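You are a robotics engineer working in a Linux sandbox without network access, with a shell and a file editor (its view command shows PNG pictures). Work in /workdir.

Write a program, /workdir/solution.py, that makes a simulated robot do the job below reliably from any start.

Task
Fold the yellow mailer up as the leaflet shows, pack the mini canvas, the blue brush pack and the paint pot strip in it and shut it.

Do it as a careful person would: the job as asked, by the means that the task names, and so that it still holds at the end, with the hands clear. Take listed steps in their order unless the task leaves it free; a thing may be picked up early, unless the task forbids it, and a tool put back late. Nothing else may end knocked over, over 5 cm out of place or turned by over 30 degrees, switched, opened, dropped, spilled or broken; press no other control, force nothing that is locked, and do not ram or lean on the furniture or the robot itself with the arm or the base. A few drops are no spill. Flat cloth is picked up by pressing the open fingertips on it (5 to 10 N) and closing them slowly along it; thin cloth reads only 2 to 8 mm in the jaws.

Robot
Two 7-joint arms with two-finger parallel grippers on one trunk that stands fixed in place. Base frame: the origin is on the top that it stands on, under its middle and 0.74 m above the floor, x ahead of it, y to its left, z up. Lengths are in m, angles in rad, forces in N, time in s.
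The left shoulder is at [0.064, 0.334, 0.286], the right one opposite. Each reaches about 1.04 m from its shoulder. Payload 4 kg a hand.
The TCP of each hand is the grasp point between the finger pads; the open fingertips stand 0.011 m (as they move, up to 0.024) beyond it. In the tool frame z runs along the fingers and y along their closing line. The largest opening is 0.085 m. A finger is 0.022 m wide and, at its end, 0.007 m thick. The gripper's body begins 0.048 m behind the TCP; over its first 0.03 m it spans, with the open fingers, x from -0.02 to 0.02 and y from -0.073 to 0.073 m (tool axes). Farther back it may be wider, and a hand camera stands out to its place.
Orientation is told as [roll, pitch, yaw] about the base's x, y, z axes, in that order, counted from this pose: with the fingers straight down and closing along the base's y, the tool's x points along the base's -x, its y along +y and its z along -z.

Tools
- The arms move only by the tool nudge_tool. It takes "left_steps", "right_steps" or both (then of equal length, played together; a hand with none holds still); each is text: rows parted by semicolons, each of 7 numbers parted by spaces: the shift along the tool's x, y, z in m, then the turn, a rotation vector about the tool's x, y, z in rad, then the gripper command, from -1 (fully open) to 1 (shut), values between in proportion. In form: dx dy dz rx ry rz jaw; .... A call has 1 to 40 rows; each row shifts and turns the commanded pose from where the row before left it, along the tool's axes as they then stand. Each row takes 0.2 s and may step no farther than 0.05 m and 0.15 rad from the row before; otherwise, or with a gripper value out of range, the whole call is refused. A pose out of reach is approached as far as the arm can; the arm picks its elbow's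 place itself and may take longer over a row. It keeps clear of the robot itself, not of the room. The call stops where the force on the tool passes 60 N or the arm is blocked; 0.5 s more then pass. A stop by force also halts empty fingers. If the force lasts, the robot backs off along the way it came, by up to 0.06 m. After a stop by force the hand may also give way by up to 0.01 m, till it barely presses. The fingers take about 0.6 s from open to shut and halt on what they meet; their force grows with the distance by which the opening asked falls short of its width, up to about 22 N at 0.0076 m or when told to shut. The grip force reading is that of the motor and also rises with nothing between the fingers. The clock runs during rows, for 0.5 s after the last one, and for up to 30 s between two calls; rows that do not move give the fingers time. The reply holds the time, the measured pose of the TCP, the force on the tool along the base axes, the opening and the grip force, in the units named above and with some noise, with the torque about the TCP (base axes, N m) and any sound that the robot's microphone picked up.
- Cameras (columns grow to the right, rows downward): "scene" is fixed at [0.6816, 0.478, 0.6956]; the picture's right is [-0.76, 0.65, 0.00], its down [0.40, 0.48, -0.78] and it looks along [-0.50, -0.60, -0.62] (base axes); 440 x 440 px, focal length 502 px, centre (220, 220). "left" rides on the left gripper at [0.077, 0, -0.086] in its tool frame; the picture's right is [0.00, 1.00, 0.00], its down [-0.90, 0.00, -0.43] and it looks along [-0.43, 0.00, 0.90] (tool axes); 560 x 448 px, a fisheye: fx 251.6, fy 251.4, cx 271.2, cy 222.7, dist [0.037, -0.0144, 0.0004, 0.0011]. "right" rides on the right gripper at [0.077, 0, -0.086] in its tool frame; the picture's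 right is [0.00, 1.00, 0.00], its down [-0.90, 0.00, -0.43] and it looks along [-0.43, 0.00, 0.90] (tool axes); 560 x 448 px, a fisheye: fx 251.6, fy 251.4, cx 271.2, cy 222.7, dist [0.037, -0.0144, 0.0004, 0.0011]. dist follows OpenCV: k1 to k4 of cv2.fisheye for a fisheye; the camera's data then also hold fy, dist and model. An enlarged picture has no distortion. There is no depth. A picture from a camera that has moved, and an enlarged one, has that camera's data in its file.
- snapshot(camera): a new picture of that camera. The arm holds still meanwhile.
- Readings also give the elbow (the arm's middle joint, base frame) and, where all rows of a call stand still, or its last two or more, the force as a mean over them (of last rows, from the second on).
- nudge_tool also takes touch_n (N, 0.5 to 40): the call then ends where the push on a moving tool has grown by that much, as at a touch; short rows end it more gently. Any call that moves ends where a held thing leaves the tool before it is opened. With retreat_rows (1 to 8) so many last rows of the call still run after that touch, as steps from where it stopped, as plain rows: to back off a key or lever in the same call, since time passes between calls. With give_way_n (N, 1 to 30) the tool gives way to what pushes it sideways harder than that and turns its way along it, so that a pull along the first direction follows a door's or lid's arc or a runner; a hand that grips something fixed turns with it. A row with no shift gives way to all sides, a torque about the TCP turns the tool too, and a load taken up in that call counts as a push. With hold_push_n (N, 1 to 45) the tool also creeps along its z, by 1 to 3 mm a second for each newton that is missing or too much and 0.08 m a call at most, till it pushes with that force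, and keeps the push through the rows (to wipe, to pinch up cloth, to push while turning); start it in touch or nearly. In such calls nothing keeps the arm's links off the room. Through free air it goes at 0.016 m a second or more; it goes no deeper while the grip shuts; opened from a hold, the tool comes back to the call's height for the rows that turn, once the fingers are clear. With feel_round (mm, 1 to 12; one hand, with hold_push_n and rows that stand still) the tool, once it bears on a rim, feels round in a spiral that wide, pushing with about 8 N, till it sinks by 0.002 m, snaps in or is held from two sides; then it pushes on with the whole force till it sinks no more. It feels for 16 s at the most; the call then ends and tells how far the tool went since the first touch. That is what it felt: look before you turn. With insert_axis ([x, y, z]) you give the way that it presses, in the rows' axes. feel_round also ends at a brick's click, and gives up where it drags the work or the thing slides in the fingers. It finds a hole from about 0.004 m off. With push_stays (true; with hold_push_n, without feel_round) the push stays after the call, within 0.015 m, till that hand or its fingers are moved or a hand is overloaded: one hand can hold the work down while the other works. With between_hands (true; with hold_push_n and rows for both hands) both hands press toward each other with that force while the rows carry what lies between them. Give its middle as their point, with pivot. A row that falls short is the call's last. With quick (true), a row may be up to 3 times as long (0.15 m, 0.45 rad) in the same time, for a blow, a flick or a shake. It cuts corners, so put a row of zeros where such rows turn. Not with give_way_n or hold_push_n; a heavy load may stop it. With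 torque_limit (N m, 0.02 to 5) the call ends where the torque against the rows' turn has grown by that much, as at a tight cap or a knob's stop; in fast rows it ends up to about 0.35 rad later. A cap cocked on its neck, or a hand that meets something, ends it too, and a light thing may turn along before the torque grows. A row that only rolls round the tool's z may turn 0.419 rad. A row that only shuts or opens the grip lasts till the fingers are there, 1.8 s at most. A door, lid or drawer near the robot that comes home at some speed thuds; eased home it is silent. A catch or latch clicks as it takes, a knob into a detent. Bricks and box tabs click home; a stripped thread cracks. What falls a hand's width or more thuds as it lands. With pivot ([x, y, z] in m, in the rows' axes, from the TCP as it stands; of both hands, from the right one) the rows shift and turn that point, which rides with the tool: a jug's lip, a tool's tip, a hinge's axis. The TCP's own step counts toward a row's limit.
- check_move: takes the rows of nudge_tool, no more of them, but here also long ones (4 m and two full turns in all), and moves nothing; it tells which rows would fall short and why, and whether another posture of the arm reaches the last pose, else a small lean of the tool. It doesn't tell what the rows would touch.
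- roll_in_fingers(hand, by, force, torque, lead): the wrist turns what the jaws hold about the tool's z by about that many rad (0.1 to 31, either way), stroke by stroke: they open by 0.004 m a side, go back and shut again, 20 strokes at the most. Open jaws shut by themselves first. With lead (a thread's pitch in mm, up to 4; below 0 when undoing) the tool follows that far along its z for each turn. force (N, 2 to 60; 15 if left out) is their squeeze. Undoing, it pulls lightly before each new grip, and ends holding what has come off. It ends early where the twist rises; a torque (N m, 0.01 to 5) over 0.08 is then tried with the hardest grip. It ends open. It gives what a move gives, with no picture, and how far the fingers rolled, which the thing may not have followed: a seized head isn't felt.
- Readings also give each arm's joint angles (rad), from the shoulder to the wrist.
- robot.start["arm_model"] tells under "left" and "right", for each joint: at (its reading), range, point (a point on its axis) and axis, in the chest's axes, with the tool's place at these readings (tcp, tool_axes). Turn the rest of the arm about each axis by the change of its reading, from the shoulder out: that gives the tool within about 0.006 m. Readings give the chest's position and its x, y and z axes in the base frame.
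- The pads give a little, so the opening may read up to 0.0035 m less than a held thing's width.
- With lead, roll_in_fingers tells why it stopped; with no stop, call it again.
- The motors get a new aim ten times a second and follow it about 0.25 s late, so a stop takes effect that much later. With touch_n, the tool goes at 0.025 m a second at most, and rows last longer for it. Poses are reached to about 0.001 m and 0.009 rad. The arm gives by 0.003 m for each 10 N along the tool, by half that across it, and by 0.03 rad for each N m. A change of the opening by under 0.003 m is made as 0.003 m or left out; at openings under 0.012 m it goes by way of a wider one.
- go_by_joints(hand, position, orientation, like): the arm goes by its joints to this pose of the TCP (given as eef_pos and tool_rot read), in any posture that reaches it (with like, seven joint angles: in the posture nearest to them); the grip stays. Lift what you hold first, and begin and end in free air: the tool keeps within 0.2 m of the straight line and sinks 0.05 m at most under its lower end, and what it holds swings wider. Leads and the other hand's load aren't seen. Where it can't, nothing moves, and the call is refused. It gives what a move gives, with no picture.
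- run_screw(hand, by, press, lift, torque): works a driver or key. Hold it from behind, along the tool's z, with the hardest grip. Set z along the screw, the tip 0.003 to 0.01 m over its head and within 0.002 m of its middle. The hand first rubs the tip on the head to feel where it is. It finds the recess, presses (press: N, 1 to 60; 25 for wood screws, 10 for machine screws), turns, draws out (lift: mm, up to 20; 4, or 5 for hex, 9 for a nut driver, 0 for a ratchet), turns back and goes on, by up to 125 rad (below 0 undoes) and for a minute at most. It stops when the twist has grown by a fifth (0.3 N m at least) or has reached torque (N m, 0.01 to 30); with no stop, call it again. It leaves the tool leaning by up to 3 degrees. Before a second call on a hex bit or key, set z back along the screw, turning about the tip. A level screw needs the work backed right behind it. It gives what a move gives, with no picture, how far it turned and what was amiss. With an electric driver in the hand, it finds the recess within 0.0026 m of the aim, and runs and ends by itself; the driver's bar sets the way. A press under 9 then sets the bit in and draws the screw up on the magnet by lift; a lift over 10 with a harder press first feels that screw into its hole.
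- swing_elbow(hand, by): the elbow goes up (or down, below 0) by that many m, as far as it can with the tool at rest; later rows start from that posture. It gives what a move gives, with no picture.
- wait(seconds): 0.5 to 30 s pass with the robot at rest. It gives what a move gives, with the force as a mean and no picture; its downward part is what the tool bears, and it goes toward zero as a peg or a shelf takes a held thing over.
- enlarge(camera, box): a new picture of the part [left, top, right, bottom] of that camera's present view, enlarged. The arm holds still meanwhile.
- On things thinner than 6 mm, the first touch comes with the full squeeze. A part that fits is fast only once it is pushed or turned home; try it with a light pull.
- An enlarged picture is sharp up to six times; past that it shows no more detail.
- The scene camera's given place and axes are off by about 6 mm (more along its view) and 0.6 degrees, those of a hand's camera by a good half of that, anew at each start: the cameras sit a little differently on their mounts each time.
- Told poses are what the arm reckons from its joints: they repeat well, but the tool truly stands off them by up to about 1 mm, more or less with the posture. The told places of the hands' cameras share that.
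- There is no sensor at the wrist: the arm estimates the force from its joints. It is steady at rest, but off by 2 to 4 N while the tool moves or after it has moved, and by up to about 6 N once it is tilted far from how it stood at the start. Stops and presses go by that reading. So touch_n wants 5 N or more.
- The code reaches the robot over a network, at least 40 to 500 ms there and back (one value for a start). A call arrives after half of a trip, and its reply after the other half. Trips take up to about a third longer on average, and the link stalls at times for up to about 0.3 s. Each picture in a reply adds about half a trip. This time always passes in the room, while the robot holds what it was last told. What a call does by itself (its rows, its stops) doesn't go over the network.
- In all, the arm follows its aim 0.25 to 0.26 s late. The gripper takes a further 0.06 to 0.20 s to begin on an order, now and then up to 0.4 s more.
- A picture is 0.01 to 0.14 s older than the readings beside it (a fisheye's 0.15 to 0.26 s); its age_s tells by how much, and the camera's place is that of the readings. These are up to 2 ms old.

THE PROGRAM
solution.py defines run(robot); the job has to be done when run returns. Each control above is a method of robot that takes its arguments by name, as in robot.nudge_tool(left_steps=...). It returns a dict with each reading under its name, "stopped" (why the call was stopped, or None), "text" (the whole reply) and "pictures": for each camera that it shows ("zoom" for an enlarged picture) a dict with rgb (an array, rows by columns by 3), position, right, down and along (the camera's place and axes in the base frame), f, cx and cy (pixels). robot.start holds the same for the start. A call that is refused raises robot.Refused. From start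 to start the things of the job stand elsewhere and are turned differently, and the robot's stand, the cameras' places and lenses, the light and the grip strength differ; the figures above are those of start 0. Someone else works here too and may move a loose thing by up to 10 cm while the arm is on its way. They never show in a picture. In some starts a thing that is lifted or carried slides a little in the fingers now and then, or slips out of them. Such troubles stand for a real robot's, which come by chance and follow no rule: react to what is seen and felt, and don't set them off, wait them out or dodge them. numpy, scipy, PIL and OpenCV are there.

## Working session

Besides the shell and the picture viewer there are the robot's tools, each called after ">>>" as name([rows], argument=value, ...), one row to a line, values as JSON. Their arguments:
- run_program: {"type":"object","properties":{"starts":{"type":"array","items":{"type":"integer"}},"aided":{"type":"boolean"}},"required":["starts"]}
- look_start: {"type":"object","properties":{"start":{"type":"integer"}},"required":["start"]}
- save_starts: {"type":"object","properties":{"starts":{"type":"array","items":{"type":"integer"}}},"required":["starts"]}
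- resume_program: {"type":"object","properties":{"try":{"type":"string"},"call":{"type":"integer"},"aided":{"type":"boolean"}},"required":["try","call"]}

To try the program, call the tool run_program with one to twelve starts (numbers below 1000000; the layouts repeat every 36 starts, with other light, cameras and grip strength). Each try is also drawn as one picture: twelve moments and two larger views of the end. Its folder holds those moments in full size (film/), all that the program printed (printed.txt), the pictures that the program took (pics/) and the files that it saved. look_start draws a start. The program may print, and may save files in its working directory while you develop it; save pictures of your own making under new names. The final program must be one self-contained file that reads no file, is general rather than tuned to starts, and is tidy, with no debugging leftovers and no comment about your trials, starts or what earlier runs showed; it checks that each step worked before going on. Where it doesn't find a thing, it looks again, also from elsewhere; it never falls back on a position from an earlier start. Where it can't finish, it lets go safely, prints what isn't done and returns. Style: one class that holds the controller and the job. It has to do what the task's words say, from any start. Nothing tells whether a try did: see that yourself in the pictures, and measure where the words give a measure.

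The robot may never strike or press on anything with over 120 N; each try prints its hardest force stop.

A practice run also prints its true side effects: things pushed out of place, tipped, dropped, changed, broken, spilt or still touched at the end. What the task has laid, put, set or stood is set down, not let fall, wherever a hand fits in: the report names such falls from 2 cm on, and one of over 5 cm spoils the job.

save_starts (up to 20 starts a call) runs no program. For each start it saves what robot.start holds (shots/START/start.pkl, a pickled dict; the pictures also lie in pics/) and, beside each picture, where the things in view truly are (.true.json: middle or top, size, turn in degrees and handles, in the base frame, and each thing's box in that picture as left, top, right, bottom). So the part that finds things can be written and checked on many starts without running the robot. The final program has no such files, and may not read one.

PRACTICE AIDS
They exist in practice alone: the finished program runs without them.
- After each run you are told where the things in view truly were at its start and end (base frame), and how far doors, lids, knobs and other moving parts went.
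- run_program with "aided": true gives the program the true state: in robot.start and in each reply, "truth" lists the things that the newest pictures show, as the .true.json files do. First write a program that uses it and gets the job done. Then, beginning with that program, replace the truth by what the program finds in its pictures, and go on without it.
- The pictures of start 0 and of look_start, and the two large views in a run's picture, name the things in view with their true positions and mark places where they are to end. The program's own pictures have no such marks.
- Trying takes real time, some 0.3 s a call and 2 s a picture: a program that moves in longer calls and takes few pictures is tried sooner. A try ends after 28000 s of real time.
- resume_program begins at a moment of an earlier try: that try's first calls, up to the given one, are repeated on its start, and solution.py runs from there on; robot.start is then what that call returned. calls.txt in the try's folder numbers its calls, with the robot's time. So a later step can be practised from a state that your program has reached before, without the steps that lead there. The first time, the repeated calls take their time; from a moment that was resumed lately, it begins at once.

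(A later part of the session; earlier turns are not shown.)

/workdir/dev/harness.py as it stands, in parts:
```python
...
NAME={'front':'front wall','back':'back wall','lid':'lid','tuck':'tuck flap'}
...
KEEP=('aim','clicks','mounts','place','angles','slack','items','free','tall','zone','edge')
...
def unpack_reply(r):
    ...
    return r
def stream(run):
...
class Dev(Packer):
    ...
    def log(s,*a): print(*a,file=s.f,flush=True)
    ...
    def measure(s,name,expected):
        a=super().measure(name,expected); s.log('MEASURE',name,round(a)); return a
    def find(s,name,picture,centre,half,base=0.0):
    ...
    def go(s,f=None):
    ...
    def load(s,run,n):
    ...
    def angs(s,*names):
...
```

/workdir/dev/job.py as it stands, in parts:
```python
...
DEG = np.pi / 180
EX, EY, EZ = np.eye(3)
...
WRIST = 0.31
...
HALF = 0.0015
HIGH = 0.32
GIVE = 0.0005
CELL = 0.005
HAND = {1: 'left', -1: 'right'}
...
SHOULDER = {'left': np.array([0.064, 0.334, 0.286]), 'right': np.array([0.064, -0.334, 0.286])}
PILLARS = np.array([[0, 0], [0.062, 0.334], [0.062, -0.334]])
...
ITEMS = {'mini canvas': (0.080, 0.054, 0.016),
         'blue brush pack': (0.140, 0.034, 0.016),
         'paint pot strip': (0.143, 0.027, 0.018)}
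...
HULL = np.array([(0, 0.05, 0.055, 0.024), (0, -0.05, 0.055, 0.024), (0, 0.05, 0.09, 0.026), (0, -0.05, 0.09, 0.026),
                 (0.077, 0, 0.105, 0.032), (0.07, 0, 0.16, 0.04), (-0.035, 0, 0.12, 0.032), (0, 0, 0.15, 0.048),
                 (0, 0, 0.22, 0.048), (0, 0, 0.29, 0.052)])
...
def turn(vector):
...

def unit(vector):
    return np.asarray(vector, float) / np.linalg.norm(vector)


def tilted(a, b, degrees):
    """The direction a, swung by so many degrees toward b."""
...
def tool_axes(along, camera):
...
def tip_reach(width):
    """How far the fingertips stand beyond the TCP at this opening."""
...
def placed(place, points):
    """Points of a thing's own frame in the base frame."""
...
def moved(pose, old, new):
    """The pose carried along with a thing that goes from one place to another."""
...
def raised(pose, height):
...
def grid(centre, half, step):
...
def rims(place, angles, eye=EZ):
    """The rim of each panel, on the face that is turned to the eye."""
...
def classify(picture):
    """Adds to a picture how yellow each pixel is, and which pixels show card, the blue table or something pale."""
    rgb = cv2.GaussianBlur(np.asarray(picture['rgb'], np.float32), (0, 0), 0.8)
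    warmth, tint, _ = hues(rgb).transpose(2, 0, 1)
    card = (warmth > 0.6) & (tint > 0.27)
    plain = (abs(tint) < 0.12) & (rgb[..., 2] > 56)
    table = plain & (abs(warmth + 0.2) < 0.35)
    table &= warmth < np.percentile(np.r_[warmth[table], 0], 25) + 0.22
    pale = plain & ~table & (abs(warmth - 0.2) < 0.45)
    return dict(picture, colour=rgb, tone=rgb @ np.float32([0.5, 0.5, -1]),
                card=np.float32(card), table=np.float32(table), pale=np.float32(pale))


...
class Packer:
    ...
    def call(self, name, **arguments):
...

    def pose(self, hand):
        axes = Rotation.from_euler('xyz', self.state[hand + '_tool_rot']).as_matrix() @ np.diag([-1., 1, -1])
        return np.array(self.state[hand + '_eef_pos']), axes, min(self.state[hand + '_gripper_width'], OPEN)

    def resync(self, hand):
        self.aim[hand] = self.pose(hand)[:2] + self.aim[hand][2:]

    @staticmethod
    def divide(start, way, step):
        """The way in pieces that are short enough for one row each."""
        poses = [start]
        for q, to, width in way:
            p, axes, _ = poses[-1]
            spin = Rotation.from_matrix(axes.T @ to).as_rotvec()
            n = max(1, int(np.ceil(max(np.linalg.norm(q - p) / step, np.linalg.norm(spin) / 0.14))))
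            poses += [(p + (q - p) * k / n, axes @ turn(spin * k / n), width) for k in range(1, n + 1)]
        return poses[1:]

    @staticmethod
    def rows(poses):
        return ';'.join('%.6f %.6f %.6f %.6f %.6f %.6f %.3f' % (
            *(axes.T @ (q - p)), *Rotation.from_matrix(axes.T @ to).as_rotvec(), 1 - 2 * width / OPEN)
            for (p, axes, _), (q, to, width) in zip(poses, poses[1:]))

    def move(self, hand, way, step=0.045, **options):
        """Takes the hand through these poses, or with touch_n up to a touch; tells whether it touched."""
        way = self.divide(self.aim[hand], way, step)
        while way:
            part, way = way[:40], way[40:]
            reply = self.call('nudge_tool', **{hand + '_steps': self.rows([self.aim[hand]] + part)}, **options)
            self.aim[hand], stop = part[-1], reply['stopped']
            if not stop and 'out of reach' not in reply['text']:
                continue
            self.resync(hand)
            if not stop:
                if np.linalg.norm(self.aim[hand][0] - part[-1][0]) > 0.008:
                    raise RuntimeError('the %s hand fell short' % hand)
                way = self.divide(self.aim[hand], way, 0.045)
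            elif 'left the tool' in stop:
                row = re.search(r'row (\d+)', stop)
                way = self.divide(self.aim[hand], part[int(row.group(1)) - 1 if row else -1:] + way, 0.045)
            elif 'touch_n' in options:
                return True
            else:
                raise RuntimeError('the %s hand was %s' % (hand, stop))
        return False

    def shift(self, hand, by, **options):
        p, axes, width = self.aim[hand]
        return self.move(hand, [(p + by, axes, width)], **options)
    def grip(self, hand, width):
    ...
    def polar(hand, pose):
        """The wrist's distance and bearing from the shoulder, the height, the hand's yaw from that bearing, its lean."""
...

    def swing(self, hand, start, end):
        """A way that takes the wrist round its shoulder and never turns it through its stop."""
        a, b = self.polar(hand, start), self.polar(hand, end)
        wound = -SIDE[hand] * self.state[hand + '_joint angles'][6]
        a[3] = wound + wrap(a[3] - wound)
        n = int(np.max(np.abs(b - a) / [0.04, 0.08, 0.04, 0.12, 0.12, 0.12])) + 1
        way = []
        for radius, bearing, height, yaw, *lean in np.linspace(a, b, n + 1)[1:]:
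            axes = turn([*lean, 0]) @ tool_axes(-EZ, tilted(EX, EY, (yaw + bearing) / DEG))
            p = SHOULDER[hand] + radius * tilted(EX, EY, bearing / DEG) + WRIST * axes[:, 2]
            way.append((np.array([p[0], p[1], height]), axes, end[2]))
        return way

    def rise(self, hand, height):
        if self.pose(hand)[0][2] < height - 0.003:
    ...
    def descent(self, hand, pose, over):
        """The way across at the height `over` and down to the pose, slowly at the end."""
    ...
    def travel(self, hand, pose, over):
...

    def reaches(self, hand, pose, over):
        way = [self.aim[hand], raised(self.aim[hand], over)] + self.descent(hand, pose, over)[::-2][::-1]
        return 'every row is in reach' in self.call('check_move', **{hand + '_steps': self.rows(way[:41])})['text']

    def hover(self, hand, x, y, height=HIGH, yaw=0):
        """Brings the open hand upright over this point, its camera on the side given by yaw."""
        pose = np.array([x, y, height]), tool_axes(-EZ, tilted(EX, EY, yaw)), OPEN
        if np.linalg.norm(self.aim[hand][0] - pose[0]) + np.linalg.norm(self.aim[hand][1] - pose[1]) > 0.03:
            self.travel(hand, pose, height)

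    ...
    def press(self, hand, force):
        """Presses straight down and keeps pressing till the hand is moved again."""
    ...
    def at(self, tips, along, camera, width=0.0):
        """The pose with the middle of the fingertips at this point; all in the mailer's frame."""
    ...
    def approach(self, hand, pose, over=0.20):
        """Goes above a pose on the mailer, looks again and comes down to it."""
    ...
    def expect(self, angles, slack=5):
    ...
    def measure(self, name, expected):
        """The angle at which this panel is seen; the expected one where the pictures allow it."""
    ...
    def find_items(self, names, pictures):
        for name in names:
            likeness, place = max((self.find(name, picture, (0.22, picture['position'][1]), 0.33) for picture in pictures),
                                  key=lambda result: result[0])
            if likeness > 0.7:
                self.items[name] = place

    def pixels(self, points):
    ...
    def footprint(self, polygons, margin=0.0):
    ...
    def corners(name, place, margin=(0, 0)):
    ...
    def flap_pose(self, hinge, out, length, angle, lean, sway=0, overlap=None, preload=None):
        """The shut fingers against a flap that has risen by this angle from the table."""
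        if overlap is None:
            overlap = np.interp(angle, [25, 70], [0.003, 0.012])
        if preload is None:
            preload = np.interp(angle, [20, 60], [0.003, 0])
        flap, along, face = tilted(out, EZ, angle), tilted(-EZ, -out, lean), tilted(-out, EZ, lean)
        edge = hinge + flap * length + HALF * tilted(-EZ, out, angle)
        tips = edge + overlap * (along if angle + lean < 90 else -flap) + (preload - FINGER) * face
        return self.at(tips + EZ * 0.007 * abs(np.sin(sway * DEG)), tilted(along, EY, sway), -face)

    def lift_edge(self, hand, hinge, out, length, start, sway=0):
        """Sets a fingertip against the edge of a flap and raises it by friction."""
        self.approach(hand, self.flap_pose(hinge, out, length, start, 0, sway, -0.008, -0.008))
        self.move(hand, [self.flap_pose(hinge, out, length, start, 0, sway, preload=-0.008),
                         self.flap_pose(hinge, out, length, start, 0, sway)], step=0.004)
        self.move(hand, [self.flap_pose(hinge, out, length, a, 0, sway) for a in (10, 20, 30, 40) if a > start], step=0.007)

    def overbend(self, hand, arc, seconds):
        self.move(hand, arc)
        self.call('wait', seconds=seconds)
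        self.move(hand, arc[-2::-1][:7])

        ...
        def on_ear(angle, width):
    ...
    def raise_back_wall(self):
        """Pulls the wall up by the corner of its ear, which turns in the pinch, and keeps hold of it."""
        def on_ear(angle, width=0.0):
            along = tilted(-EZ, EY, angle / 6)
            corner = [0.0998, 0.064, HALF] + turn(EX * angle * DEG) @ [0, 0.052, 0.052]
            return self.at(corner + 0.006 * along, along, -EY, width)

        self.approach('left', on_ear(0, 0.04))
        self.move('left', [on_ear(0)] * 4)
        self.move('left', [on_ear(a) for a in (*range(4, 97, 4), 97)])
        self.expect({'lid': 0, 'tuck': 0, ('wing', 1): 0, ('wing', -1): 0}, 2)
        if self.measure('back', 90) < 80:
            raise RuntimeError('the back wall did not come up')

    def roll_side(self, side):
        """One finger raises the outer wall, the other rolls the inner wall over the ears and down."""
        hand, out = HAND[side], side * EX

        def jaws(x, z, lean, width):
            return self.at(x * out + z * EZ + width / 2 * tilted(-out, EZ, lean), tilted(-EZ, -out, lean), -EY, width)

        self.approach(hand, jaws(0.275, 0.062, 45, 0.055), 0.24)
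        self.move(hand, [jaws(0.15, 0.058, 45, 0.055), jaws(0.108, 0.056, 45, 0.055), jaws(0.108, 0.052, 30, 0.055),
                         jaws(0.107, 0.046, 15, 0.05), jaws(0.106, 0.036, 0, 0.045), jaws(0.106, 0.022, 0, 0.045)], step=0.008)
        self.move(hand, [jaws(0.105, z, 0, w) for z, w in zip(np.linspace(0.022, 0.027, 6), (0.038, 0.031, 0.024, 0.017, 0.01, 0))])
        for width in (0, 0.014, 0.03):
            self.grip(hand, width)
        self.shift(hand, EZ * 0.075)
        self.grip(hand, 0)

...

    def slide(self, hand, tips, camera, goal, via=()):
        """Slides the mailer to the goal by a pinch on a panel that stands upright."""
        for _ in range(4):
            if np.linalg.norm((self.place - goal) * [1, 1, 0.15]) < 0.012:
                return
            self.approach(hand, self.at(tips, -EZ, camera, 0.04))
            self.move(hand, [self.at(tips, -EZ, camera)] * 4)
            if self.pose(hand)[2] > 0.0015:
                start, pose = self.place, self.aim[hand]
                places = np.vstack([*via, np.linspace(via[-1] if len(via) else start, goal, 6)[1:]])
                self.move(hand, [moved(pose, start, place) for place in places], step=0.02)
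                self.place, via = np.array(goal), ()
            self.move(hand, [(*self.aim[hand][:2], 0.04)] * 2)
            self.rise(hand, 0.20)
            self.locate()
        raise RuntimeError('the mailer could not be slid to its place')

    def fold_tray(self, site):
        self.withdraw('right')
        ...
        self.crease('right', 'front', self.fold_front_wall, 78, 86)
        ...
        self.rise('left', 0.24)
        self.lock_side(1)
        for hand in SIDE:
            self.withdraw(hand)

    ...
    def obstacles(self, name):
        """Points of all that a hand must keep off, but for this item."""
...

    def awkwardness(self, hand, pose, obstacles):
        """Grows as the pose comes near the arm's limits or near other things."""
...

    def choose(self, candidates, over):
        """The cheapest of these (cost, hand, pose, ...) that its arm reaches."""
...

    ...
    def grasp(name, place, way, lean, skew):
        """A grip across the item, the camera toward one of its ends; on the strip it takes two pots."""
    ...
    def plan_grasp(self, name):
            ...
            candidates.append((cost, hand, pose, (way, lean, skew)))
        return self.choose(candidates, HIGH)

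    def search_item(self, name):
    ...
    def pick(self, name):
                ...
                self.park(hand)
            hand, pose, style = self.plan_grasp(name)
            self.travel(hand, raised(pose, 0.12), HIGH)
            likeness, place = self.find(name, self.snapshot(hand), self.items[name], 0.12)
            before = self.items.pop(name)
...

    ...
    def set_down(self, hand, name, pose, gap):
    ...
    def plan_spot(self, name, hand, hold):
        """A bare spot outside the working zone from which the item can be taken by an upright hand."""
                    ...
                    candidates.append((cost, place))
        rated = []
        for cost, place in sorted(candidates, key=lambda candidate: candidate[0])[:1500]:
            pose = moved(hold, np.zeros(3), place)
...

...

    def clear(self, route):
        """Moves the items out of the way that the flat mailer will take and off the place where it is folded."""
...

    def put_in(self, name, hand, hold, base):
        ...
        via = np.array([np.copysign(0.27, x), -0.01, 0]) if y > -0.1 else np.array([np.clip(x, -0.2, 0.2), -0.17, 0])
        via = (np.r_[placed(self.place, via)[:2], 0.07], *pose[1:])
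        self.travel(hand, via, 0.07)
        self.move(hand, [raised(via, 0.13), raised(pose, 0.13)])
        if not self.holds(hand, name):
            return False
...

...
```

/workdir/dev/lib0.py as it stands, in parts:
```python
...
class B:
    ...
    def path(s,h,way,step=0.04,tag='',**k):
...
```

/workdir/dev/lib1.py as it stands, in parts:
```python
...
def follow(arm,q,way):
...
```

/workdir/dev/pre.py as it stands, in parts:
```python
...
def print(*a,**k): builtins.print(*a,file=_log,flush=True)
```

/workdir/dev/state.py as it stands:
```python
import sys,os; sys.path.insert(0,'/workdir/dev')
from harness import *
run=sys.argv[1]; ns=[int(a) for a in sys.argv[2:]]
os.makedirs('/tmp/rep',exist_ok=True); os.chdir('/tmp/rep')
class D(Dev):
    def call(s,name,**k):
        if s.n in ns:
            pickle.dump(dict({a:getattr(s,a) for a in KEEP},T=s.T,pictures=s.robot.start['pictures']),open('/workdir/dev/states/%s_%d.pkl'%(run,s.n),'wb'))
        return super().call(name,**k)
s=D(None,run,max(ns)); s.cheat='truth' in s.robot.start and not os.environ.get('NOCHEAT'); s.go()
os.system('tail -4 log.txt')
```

```bash
cd /workdir; cat > solution.py <<'E'
import sys; sys.path.insert(0,'/workdir/dev')
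from harness import *
def run(robot):
    s=Dev(robot); s.cheat=True; s.load('037_start7',274)
    def f():
        side=1; hand='left'; out=side*EX
        A=lambda: s.angs(('outer',1),('top',1),('inner',1),('back ear',1),('front ear',1))
        s.rise(hand,0.125); s.grip(hand,0.035)
        def mid(z,w): return s.at(0.1*out+z*EZ,-EZ,-EY,w)
        s.move(hand,[mid(0.1,0.035),mid(0.03,0.035)],step=0.015); A()
        s.move(hand,[mid(0.03,0.016)]*2); A()
        for z in (0.02,0.016,0.013,0.01,0.007,0.004):
            s.move(hand,[mid(z,0.016)]); A()
        s.press(hand,15); A()
        p,R,w=s.aim[hand]
        s.move(hand,[(p,R,0)]*3,hold_push_n=15); A()
        s.move(hand,[(p,R,0.015)]*5,hold_push_n=15); A()
        s.press(hand,28); A()
    s.go(f)
E
```

```text
(no output)
```

>>> resume_program(try="037_start7", call=274, aided=true)

```text
start 7: the program ran to its end; ended at 492 s after 14 calls; force stops 0; side effects: kit box right side is still touched; kit box right roll is still touched; kit box left roll is still touched; picture: runs/040_start7/film.png
truly, at the start (base frame, m): yellow mailer middle [0.265, -0.14, 0.002], turned 92.0 degrees; mini canvas middle [0.324, 0.194, 0.008], turned -138.0 degrees; yellow mailer inside top [0.261, -0.141, 0.003], turned 92.0 degrees; blue brush pack middle [0.186, -0.63, 0.008], turned 108.0 degrees; paint pot strip middle [0.041, 0.128, 0.009], turned -30.0 degrees; yellow mailer left inner wall middle [0.272, -0.362, 0.002], turned to 0.0 degrees (shut 90.0, open 0.0); yellow mailer left wall top middle [0.271, -0.322, 0.002], turned to 0.0 degrees (shut 90.0, open 0.0); yellow mailer left front ear middle [0.369, -0.266, 0.002], turned to -0.0 degrees (shut 90.0, open 0.0); yellow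 mailer left outer wall middle [0.269, -0.281, 0.002], turned to -0.0 degrees (shut 90.0, open 0.0); yellow mailer right front ear middle [0.362, -0.009, 0.002], turned to -0.0 degrees (shut 90.0, open 0.0); yellow mailer front wall middle [0.367, -0.137, 0.002], turned to 0.0 degrees (shut 90.0, open 0.0); yellow mailer left back ear middle [0.169, -0.272, 0.002], turned to 0.0 degrees (shut 90.0, open 0.0); yellow mailer right outer wall middle [0.261, 0.001, 0.002], turned to -0.0 degrees (shut 90.0, open 0.0); yellow mailer right wall top middle [0.26, 0.041, 0.002], turned to 0.0 degrees (shut 90.0, open 0.0)
truly, at the end (base frame, m): yellow mailer middle [0.391, -0.152, 0.001], turned 84.0 degrees; mini canvas middle [0.34, 0.274, 0.008], turned -135.0 degrees; yellow mailer inside top [0.387, -0.151, 0.003], turned 84.0 degrees; blue brush pack middle [0.186, -0.63, 0.008], turned 108.0 degrees; paint pot strip middle [0.041, 0.128, 0.009], turned -30.0 degrees; yellow mailer right inner wall middle [0.401, -0.056, 0.039], turned to 90.4 degrees (shut 90.0, open 0.0); yellow mailer right outer wall middle [0.402, -0.049, 0.039], turned to 90.3 degrees (shut 90.0, open 0.0); yellow mailer left wall top middle [0.381, -0.251, 0.076], turned to 94.9 degrees (shut 90.0, open 0.0); yellow mailer right front ear middle [0.437, -0.056, 0.038], turned to 90.1 degrees (shut 90.0, open 0.0); yellow mailer right back ear middle [0.366, -0.049, 0.038], turned to 90.1 degrees (shut 90.0, open 0.0); yellow mailer right wall top middle [0.401, -0.053, 0.076], turned to 89.8 degrees (shut 90.0, open 0.0); yellow mailer left inner wall middle [0.381, -0.248, 0.039], turned to 85.3 degrees (shut 90.0, open 0.0); yellow mailer left outer wall middle [0.381, -0.255, 0.039],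 turned to 89.7 degrees (shut 90.0, open 0.0); yellow mailer left front ear middle [0.417, -0.255, 0.038], turned to 89.6 degrees (shut 90.0, open 0.0); yellow mailer left back ear middle [0.345, -0.248, 0.038], turned to 89.6 degrees (shut 90.0, open 0.0); yellow mailer left lid wing middle [0.312, -0.264, 0.139], turned to 0.2 degrees (shut 90.0, open 0.0)
truly, parts that move: yellow mailer left inner wall turns from 90 (shut) to 0 (open) degrees: 0 at the start, 0 to 85.4 on the way, 85.3 at the end; yellow mailer left wall top turns from 90 (shut) to 0 (open) degrees: 0 at the start, 0 to 94.9 on the way, 94.9 at the end; yellow mailer left front ear turns from 90 (shut) to 0 (open) degrees: -0 at the start, -0 to 89.6 on the way, 89.6 at the end; yellow mailer left outer wall turns from 90 (shut) to 0 (open) degrees: -0 at the start, -0 to 89.7 on the way, 89.7 at the end; yellow mailer right front ear turns from 90 (shut) to 0 (open) degrees: -0 at the start, -0 to 90.1 on the way, 90.1 at the end; yellow mailer front wall turns from 90 (shut) to 0 (open) degrees: 0 at the start, 0 to 0 on the way, 0 at the end; yellow mailer left back ear turns from 90 (shut) to 0 (open) degrees: 0 at the start, 0 to 89.6 on the way, 89.6 at the end; yellow mailer right outer wall turns from 90 (shut) to 0 (open) degrees: -0 at the start, -0 to 90.3 on the way, 90.3 at the end
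```

```bash
cd /workdir; cut -c1-130 $(ls -d runs/* | tail -1)/log.txt
```

```text
275 476 rise<f L tip[100 0 100] e[1 0 0] F[-2 0 1] w0.0 lwt=95 rwt=69 liw=85 low=90 lfe=90 lbe=90 riw=109 row=90 rbe=90 rfe=90 box
276 477 grip<f L tip[100 0 101] e[0 0 0] F[-2 0 1] w34.7
277 479 f L tip[100 0 30] e[0 0 0] F[0 -1 2] w34.7
   ANG row=89.9 rwt=69.3 riw=109.3 rbe=89.6 rfe=89.6
278 480 f L tip[100 0 29] e[0 0 -1] F[0 0 2] w16.0
   ANG row=89.9 rwt=69.3 riw=109.3 rbe=89.6 rfe=89.6
279 481 f L tip[100 0 20] e[0 0 0] F[1 1 1] w16.0
   ANG row=89.9 rwt=69.3 riw=109.3 rbe=89.6 rfe=89.6
280 481 f L tip[100 0 16] e[0 0 0] F[-1 -2 2] w16.0
   ANG row=89.9 rwt=69.3 riw=109.3 rbe=89.6 rfe=89.6
281 482 f L tip[100 0 12] e[0 0 -1] F[1 -1 4] w16.0
   ANG row=89.9 rwt=69.3 riw=109.3 rbe=89.6 rfe=89.6
282 483 f L tip[100 0 9] e[0 0 -1] F[0 -1 2] w16.0
   ANG row=89.9 rwt=69.3 riw=109.2 rbe=89.6 rfe=89.6
283 484 f L tip[100 -1 8] e[0 -1 1] F[1 0 5] w16.0
   ANG row=89.9 rwt=69.4 riw=109.1 rbe=89.6 rfe=89.6
284 485 f L tip[99 -1 7] e[0 -1 3] F[0 1 9] w16.0
   ANG row=89.9 rwt=69.5 riw=109.0 rbe=89.6 rfe=89.6
285 487 press<f L tip[98 -1 7] e[-1 -1 3] F[2 2 15] w16.0
   ANG row=90.3 rwt=69.1 riw=109.4 rbe=90.0 rfe=90.0
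286 488 f L tip[101 -1 7] e[1 -1 8] F[6 1 15] w9.1
   ANG row=90.0 rwt=70.3 riw=109.8 rbe=89.6 rfe=89.6
287 490 f L tip[99 -1 6] e[-1 -1 6] F[2 1 15] w14.7 ['heard: click, click'] riw=93 rwt=86
   ANG row=90.3 rwt=86.5 riw=93.4 rbe=90.2 rfe=90.1
288 492 press<f L tip[98 -2 5] e[-2 -2 6] F[5 2 27] w14.7 riw=90 rwt=90 box(391, -152, 84, 0)
   ANG row=90.3 rwt=89.8 riw=90.4 rbe=90.1 rfe=90.1
DONE
real 21
```

```bash
cd /workdir; grep -hE '^[0-9]+ [0-9]+ (lift_edge|approach<lift_edge . tip\[[-0-9]+ [-0-9]+ [0-9] )' runs/037_start7/log.txt runs/037_start14/log.txt runs/036*/log.txt | grep -v approach | cut -c1-150
```

```text
95 186 lift_edge<fold_front_wall R tip[-21 -150 -3] e[1 -4 0] F[-1 -7 0] w0.0 box(369, -141, 92, 0)
96 188 lift_edge<fold_front_wall R tip[-22 -135 42] e[0 -4 0] F[-1 -9 -2] w0.0 fw=37
148 285 lift_edge<fold_back_ear R tip[-171 95 1] e[-4 0 2] F[-13 0 8] w0.0
149 287 lift_edge<fold_back_ear R tip[-159 96 35] e[-3 1 1] F[-9 1 4] w0.0 lbe=35
163 303 lift_edge<bend_side R tip[-269 -2 0] e[-2 -2 3] F[-4 -1 6] w0.0
164 305 lift_edge<bend_side R tip[-255 -2 45] e[-4 -2 1] F[-7 -2 3] w0.0 liw=20 lwt=16
200 365 lift_edge<fold_back_ear L tip[171 95 1] e[4 0 2] F[9 -1 7] w0.0
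201 368 lift_edge<fold_back_ear L tip[161 95 34] e[5 0 0] F[10 0 3] w0.0 rbe=34
215 384 lift_edge<bend_side L tip[269 0 0] e[3 1 3] F[7 -2 12] w0.0
216 386 lift_edge<bend_side L tip[257 1 43] e[6 1 0] F[10 0 5] w0.0 riw=20 rwt=15
90 200 lift_edge<fold_back_ear R tip[170 96 1] e[3 1 2] F[6 0 4] w0.0
91 203 lift_edge<fold_back_ear R tip[159 96 36] e[3 1 1] F[6 -1 4] w0.0 rbe=35
128 281 lift_edge<fold_front_wall R tip[-22 -150 0] e[0 -3 3] F[0 -6 1] w0.0 box(379, -142, 90, 0)
129 284 lift_edge<fold_front_wall R tip[-21 -131 43] e[1 1 1] F[-1 0 -1] w0.0 fw=4 box(378, -142, 90, 0)
142 310 lift_edge<fold_front_wall R tip[-21 -150 3] e[1 -3 1] F[1 -2 0] w0.0
143 313 lift_edge<fold_front_wall R tip[-21 -136 43] e[1 -4 1] F[1 -3 0] w0.0 fw=37
181 403 lift_edge<fold_back_ear R tip[-170 96 1] e[-3 1 2] F[-8 1 6] w0.0
182 405 lift_edge<fold_back_ear R tip[-159 96 36] e[-3 1 1] F[-6 2 4] w0.0 lbe=36
196 426 lift_edge<bend_side R tip[-269 -2 0] e[-3 -2 3] F[-6 2 6] w0.0
197 429 lift_edge<bend_side R tip[-255 -2 45] e[-4 -2 2] F[-9 1 4] w0.0 liw=21 lwt=15
232 503 lift_edge<bend_side L tip[269 0 -1] e[3 0 2] F[7 0 8] w0.0
233 505 lift_edge<bend_side L tip[255 0 44] e[4 0 1] F[7 -2 4] w0.0 riw=21 rwt=15
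107 197 lift_edge<fold_front_wall R tip[-22 -149 -2] e[0 -3 1] F[-2 -6 -1] w0.0
108 199 lift_edge<fold_front_wall R tip[-23 -135 43] e[-1 -3 1] F[-1 -9 -2] w0.0 fw=36 box(377, -141, 93, 0)
```

```bash
cd /workdir; python dev/state.py 037_start14 47 >/dev/null; cat > dev/map.py <<'E'
import sys,pickle; sys.path.insert(0,'/workdir/dev')
from harness import *
def draw(d,extra=()):
    p=Packer.__new__(Packer); p.cells=grid((0.27,0),(0.45,0.95),CELL)
    for a in KEEP: setattr(p,a,d[a])
    im=np.zeros((*p.free.shape,3),np.uint8); im[p.free]=(130,100,80); im[p.zone]+=np.uint8((0,40,40)); im[p.tall]=(255,255,255)
    im[p.footprint(rims(p.place,p.angles))]=(0,200,230)
    for it in p.items.items(): im[p.footprint([p.corners(*it)])]=(0,0,255)
    for c in PILLARS: cv2.circle(im,tuple(int(v) for v in p.pixels(c[None])[0]),9,(0,255,0),1)
    for pts in extra: cv2.polylines(im,[np.int32(p.pixels(np.array(pts)))],False,(255,0,255))
    return im[::-1,::-1]
if __name__=='__main__':
    ims=[draw(pickle.load(open('/workdir/dev/states/%s.pkl'%a,'rb'))) for a in sys.argv[1:]]
    cv2.imwrite('/tmp/m.png',cv2.resize(np.vstack(ims),None,fx=2,fy=2,interpolation=cv2.INTER_NEAREST))
E
python dev/map.py 037_start14_47 037_start7_233; ls runs/037_start14/pics | head -14
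```

```text
000_left.json
000_left.png
000_right.json
000_right.png
000_scene.json
000_scene.png
006_left.json
006_left.png
008_left.json
008_left.png
011_left.json
011_left.png
013_left.json
013_left.png
```

View /tmp/m.png

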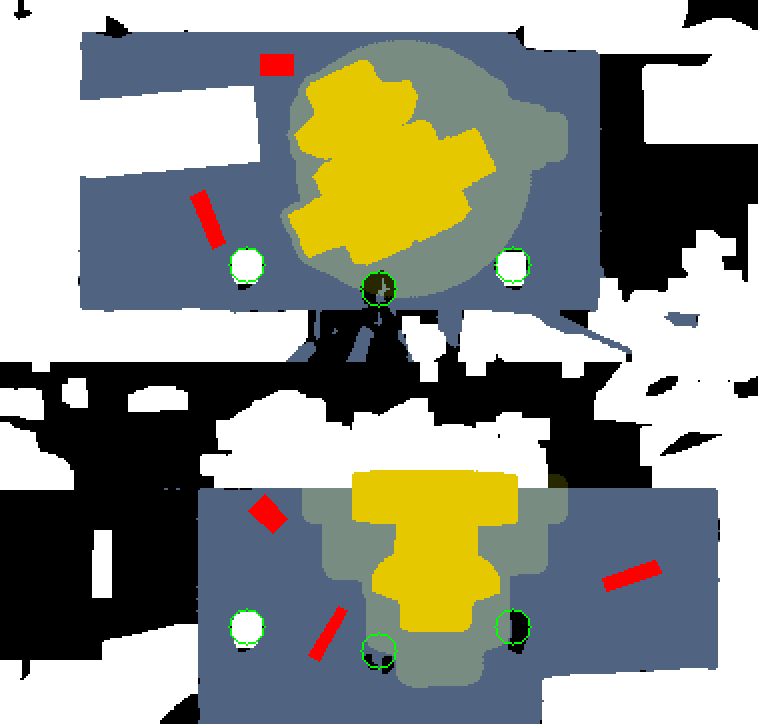

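```bash
cd /workdir; cat > /tmp/t.py <<'E'
import sys,pickle; sys.path.insert(0,'/workdir/dev')
from harness import *
rows=[]
for run in ('037_start7','037_start14'):
    r=stream(run); pics=[classify(list(unpack_reply(x[1])['pictures'].values())[0]) for x in r[1:30] if x[0]=='snapshot'][:8]
    a=np.hstack([cv2.resize(np.uint8(p['rgb'])[...,::-1],None,fx=.45,fy=.45) for p in pics[:2]+pics[4:7]])
    b=np.hstack([cv2.resize(np.uint8(np.dstack([p['table'],p['pale'],p['card']])*255),None,fx=.45,fy=.45) for p in pics[:2]+pics[4:7]])
    rows+=[a,b]
cv2.imwrite('/tmp/m.png',np.vstack(rows))
E
python /tmp/t.py
```

```text
(no output)
```

View /tmp/m.png

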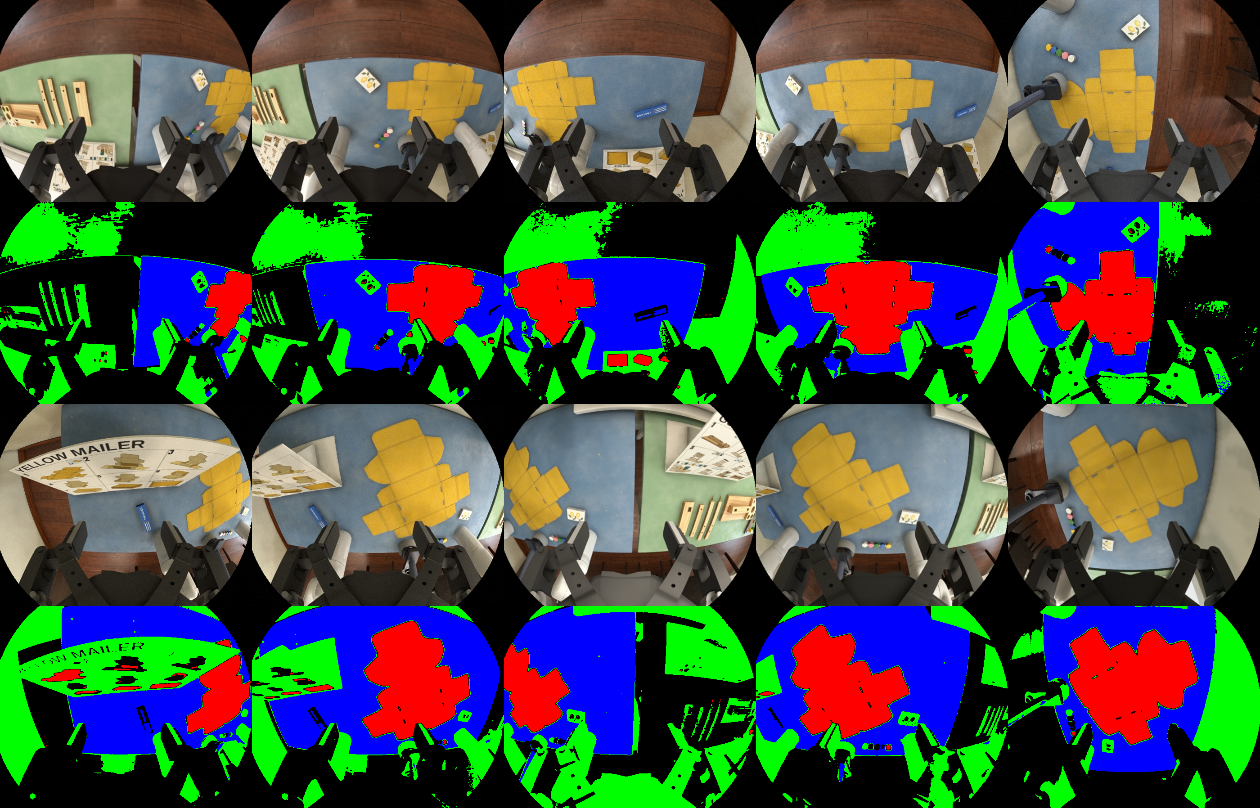

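```bash
cd /workdir; python - <<'E'
s=open('dev/job.py').read()
def rep(a,b,n=1):
    global s
    assert s.count(a)>=1,a
    s=s.replace(a,b)
def between(a,b,new):
    global s
    i=s.index(a); j=s.index(b,i); s=s[:i]+new+s[j:]
rep("""    pale = plain & ~table & (abs(warmth - 0.2) < 0.45)
""","""    pale = plain & ~table & (abs(warmth - 0.2) < 0.45) & (rgb[..., 1] > np.median(np.r_[rgb[table][:, 1], 100]))
""")
# swing with bulge
rep("def swing(self, hand, start, end):","def swing(self, hand, start, end, bulge=0.0):")
between("        n = int(np.max(np.abs(b - a) / [0.04","        return way\n\n    def rise","""        n = int(max(abs(bulge) / 0.015, *np.abs(b - a) / [0.04, 0.08, 0.04, 0.12, 0.12, 0.12])) + 1
        way = []
        for share in np.linspace(0, 1, n + 1)[1:]:
            radius, bearing, height, yaw, *lean = a + share * (b - a)
            radius = np.clip(radius + bulge * np.sin(share * np.pi), min(radius, 0.28), max(radius, 0.66))
            axes = turn([*lean, 0]) @ tool_axes(-EZ, tilted(EX, EY, (yaw + bearing) / DEG))
            p = SHOULDER[hand] + radius * tilted(EX, EY, bearing / DEG) + WRIST * axes[:, 2]
            way.append((np.array([p[0], p[1], height]), axes, end[2]))
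""")
between("    def reaches(self","    def hover(",'''    def reaches(self, hand, way):
        way = [self.aim[hand]] + way[::-(len(way) // 20 + 1)][::-1]
        return 'every row is in reach' in self.call('check_move', **{hand + '_steps': self.rows(way)})['text']

''')
between("    def lift_edge(self","    def overbend(",'''    def lift_edge(self, hand, hinge, out, length, start, sway=0):
        """Feels for the edge of a flap, pushes a fingertip against it and raises it by friction."""
        self.approach(hand, self.flap_pose(hinge, out, length, start, 0, sway, -0.008, -0.008))
        self.move(hand, [self.flap_pose(hinge, out, length, start, 0, sway, preload=-0.008),
                         self.flap_pose(hinge, out, length, start, 0, sway)], step=0.004)
        nominal = self.flap_pose(hinge, out, length, start, 0, sway, preload=0)
        hinge = hinge + out * np.clip((self.pose(hand)[0] - nominal[0]) @ turn(EZ * self.place[2]) @ out, -0.004, 0.002)
        self.move(hand, [self.flap_pose(hinge, out, length, a, 0, sway) for a in (start, 10, 20, 30, 40) if a >= start], step=0.007)

''')
rep("preload = np.interp(angle, [20, 60], [0.003, 0])","preload = np.interp(angle, [10, 60], [0.004, 0])")
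between("        self.move('left', [on_ear(a) for a in (*range(4, 97, 4), 97)])","    def roll_side(","""        self.expect({'lid': 0, 'tuck': 0, ('wing', 1): 0, ('wing', -1): 0}, 2)
        for start, end in ((0, 72), (72, 93), (85, 95)):
            self.move('left', [on_ear(a) for a in np.linspace(start, end, (end - start) // 2)[1:]])
            if self.measure('back', min(end, 89)) > 82:
                return
        raise RuntimeError('the back wall did not come up')

""")
between("        for width in (0, 0.014, 0.03):","    def slide(",'''        for width in (0, 0.016):
            self.grip(hand, width)

    def lock_side(self, side):
        """Rolls a side up, then squeezes it while the palm presses its tabs into their slots; the hand stays there."""
        hand, before = HAND[side], self.clicks
        self.roll_side(side)
        self.move(hand, [self.at([side * 0.1, 0, 0.01], -EZ, -EY, 0.016)], step=0.008)
        for force in (18, 25, 30):
            self.press(hand, force)
            if self.clicks >= before + 2:
                self.expect({('outer', side): 90, ('top', side): 92, ('inner', side): 88,
                             ('front ear', side): 90, ('back ear', side): 90}, 0.5)
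                return self.press(hand, 28)
            p, axes, _ = self.aim[hand]
            self.move(hand, [(p, axes, 0)] * 4 + [(p, axes, 0.016)] * 5, hold_push_n=force)
        raise RuntimeError('the tabs of a side wall did not click home')

''')
rep("""        self.lock_side(1)
""","""        self.lock_side(1)
        self.expect({'front': 89.2, 'back': 89.2}, 0.5)
""")
between("    def awkwardness(self","    @staticmethod\n    def grasp(",'''    @staticmethod
    def intrusion(pose, obstacles, load=0.0):
        """How far the hand, and a load of this length, would reach into the obstacles."""
        p, axes, width = pose
        tips = [(x, y * (width / 2 + 0.004), 0.008, 0.008) for x in (-0.006, 0.006) for y in (-1, 1)]
        balls = np.vstack([HULL, *tips, *[(x * load / 2, 0, 0.008, 0.02) for x in (-1, 1) if load]])
        gaps, _ = obstacles.query(p + (balls[:, :3] * [1, 1, -1] + EZ * tip_reach(width)) @ axes.T)
        return np.maximum(0, balls[:, 3] + 0.008 - gaps).sum()

    def awkwardness(self, hand, pose, obstacles):
        """Grows as the pose comes near the arm's limits or near other things."""
        stretch = np.linalg.norm(pose[0] - WRIST * pose[1][:, 2] - SHOULDER[hand])
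        _, bearing, _, yaw, *_ = self.polar(hand, pose)
        return (100 * max(0, 0.275 - stretch, stretch - 0.68) + 200 * self.intrusion(pose, obstacles)
                + 0.1 * abs(yaw) + 5 * max(0, abs(yaw) - 2.4) + max(0, abs(bearing) - 1.4))

    def carry_way(self, name, hand, pose, obstacles):
        """A low way round the obstacles to above the pose; where there is none, a way over them."""
        ends = raised(self.aim[hand], LOW), raised(pose, LOW)
        allowed = max(self.intrusion(end, obstacles, ITEMS[name][0]) for end in ends) + 0.001
        for bulge in (0, -0.06, 0.06, -0.12, 0.12, 0.2):
            way = [ends[0]] + self.swing(hand, *ends, bulge)
            if all(self.intrusion(step, obstacles, ITEMS[name][0]) < allowed for step in way):
                return way
        top = [raised(end, HIGH + 0.03) for end in ends]
        return [top[0], *self.swing(hand, *top), ends[1]]

    def choose(self, plans):
        """The first of these (hand, way, ...) that its arm can follow."""
        for hand, way, *rest in itertools.islice(plans, 30):
            if self.reaches(hand, way):
                return (hand, way, *rest)
        raise RuntimeError('no hand reaches there')

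''')
rep("HIGH = 0.32\n","LOW = 0.07\nHIGH = 0.32\n")
rep("""        return self.choose(candidates, HIGH)
""","""        return self.choose((hand, self.descent(hand, pose, HIGH), style)
                           for _, hand, pose, style in sorted(candidates, key=first))
""")
rep("""            hand, pose, style = self.plan_grasp(name)
            self.travel(hand, raised(pose, 0.12), HIGH)
""","""            hand, way, style = self.plan_grasp(name)
            self.travel(hand, raised(way[-1], 0.12), HIGH)
""")
between("        rated = []\n","    def clear(",'''        rated, plans = [], []
        for cost, place in sorted(candidates, key=first)[:1500]:
            later = min(self.awkwardness(taker, self.grasp(name, place, way, 0, 0), obstacles)
                        for taker in SIDE for way in (0, np.pi))
            rated.append((cost + later + self.awkwardness(hand, moved(hold, np.zeros(3), place), obstacles), place))
        for cost, place in sorted(rated, key=first)[:60]:
            pose = moved(hold, np.zeros(3), place)
            way = self.carry_way(name, hand, pose, obstacles)
            plans.append((cost + 6 * way[0][0][2], hand, way + [pose], place))
        return self.choose(plan[1:] for plan in sorted(plans, key=first))

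    def put_aside(self, name, hand, hold):
        _, way, place = self.plan_spot(name, hand, hold)
        self.move(hand, way[:-1])
        if self.set_down(hand, name, way[-1], 0.025):
            self.items[name] = place

''')
rep("""        via = (np.r_[placed(self.place, via)[:2], 0.07], *pose[1:])
        self.travel(hand, via, 0.07)
        self.move(hand, [raised(via, 0.13), raised(pose, 0.13)])
""","""        via = (np.r_[placed(self.place, via)[:2], LOW], *pose[1:])
        self.move(hand, self.carry_way(name, hand, via, self.obstacles(name)))
        self.move(hand, [raised(via, 0.13), raised(pose, 0.13)])
""")
rep("""def unit(vector):""","""def first(row):
    return row[0]


def unit(vector):""")
rep("""                                  key=lambda result: result[0])""","""                                  key=first)""")
open('dev/job.py','w').write(s)
h=open('dev/harness.py').read()
i=h.index("    def choose("); j=h.index("    def go(")
h=h[:i]+"""    def choose(s,c):
        r=super().choose(c); s.log('CHOSE',r[0],np.round(r[1][-1][0],3),r[2:],'n',len(r[1]),'top %.2f'%max(p[0][2] for p in r[1])); return r
"""+h[j:]
h=h.replace("""        a=super().measure(name,expected); s.log('MEASURE',name,round(a)); return a""","""        s.costs=[]; a=super().measure(name,expected); s.log('MEASURE',name,round(a),'true',s.T.get(NAME[name],{}).get('now'),[int(c-min(s.costs)) for c in s.costs]); return a
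    def mismatch(s,*a):
        c=super().mismatch(*a); s.costs.append(c); return c""")
open('dev/harness.py','w').write(h)
E
cat > solution.py <<'E'
import sys; sys.path.insert(0,'/workdir/dev')
from harness import *
def run(robot):
    Dev(robot).go()
E
python -c "
import sys; sys.path.insert(0,'/workdir/dev')
from harness import *"; NOCHEAT=1 python dev/state.py 037_start14 140; grep -E 'MEAS|CHOSE' /tmp/rep/log.txt
```

```text
                 ^^^^^^^^^^^^^^^^^^^^^^^^^^^^^^^^^^^^^^^^^^^^^^^^^^^^^^^^^^^^^
harness.Ended: replay differs at 31: check_move, was nudge_tool

real 14
CHOSE left [ 0.189 -0.293  0.026] ((3.141592653589793, 15, 0),) n 28 top 0.32
```

```bash
cd /workdir; cat > /tmp/t.py <<'E'
import sys,pickle,os; sys.path.insert(0,'/workdir/dev'); os.chdir('/tmp/rep')
from harness import *
r=stream('037_start14')
s=Dev(None,'037_start14',0); d=pickle.load(open('/workdir/dev/states/037_start14_47.pkl','rb'))
for a in KEEP: setattr(s,a,d[a])
s.place=np.array([0.3785,-0.142,np.pi/2]); s.expect({('back ear',1):90})
s.robot.i=133; s.robot.n=136
print([x[0] for x in r[132:139]])
s.measure('front',86); print(open('log.txt').read())
E
python /tmp/t.py
```

```text
['nudge_tool', 'nudge_tool', 'snapshot', 'snapshot', 'enlarge', 'nudge_tool', 'snapshot']
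1 0 measure<measure snapshot rbe=90 fw=4 box(378, -142, 90, 0) canvas[560 253 8 90 0] brush[170 425 8 23 0] pot[-29 1084 -729 74 2]
2 0 measure<measure snapshot
3 0 measure<measure enlarge
FIT measure<measure<<module> 316 [ 0.4 -0.1 -0.4] fw 86/4
FIT measure<measure<<module> 385 [ 0.4 -0.2 -0.4] 
MEASURE front 4 true 4.5 [16925, 0, 586, 2972, 5774, 8682, 11879, 15182, 16789, 16854, 16988, 17080, 17048, 17006]
```

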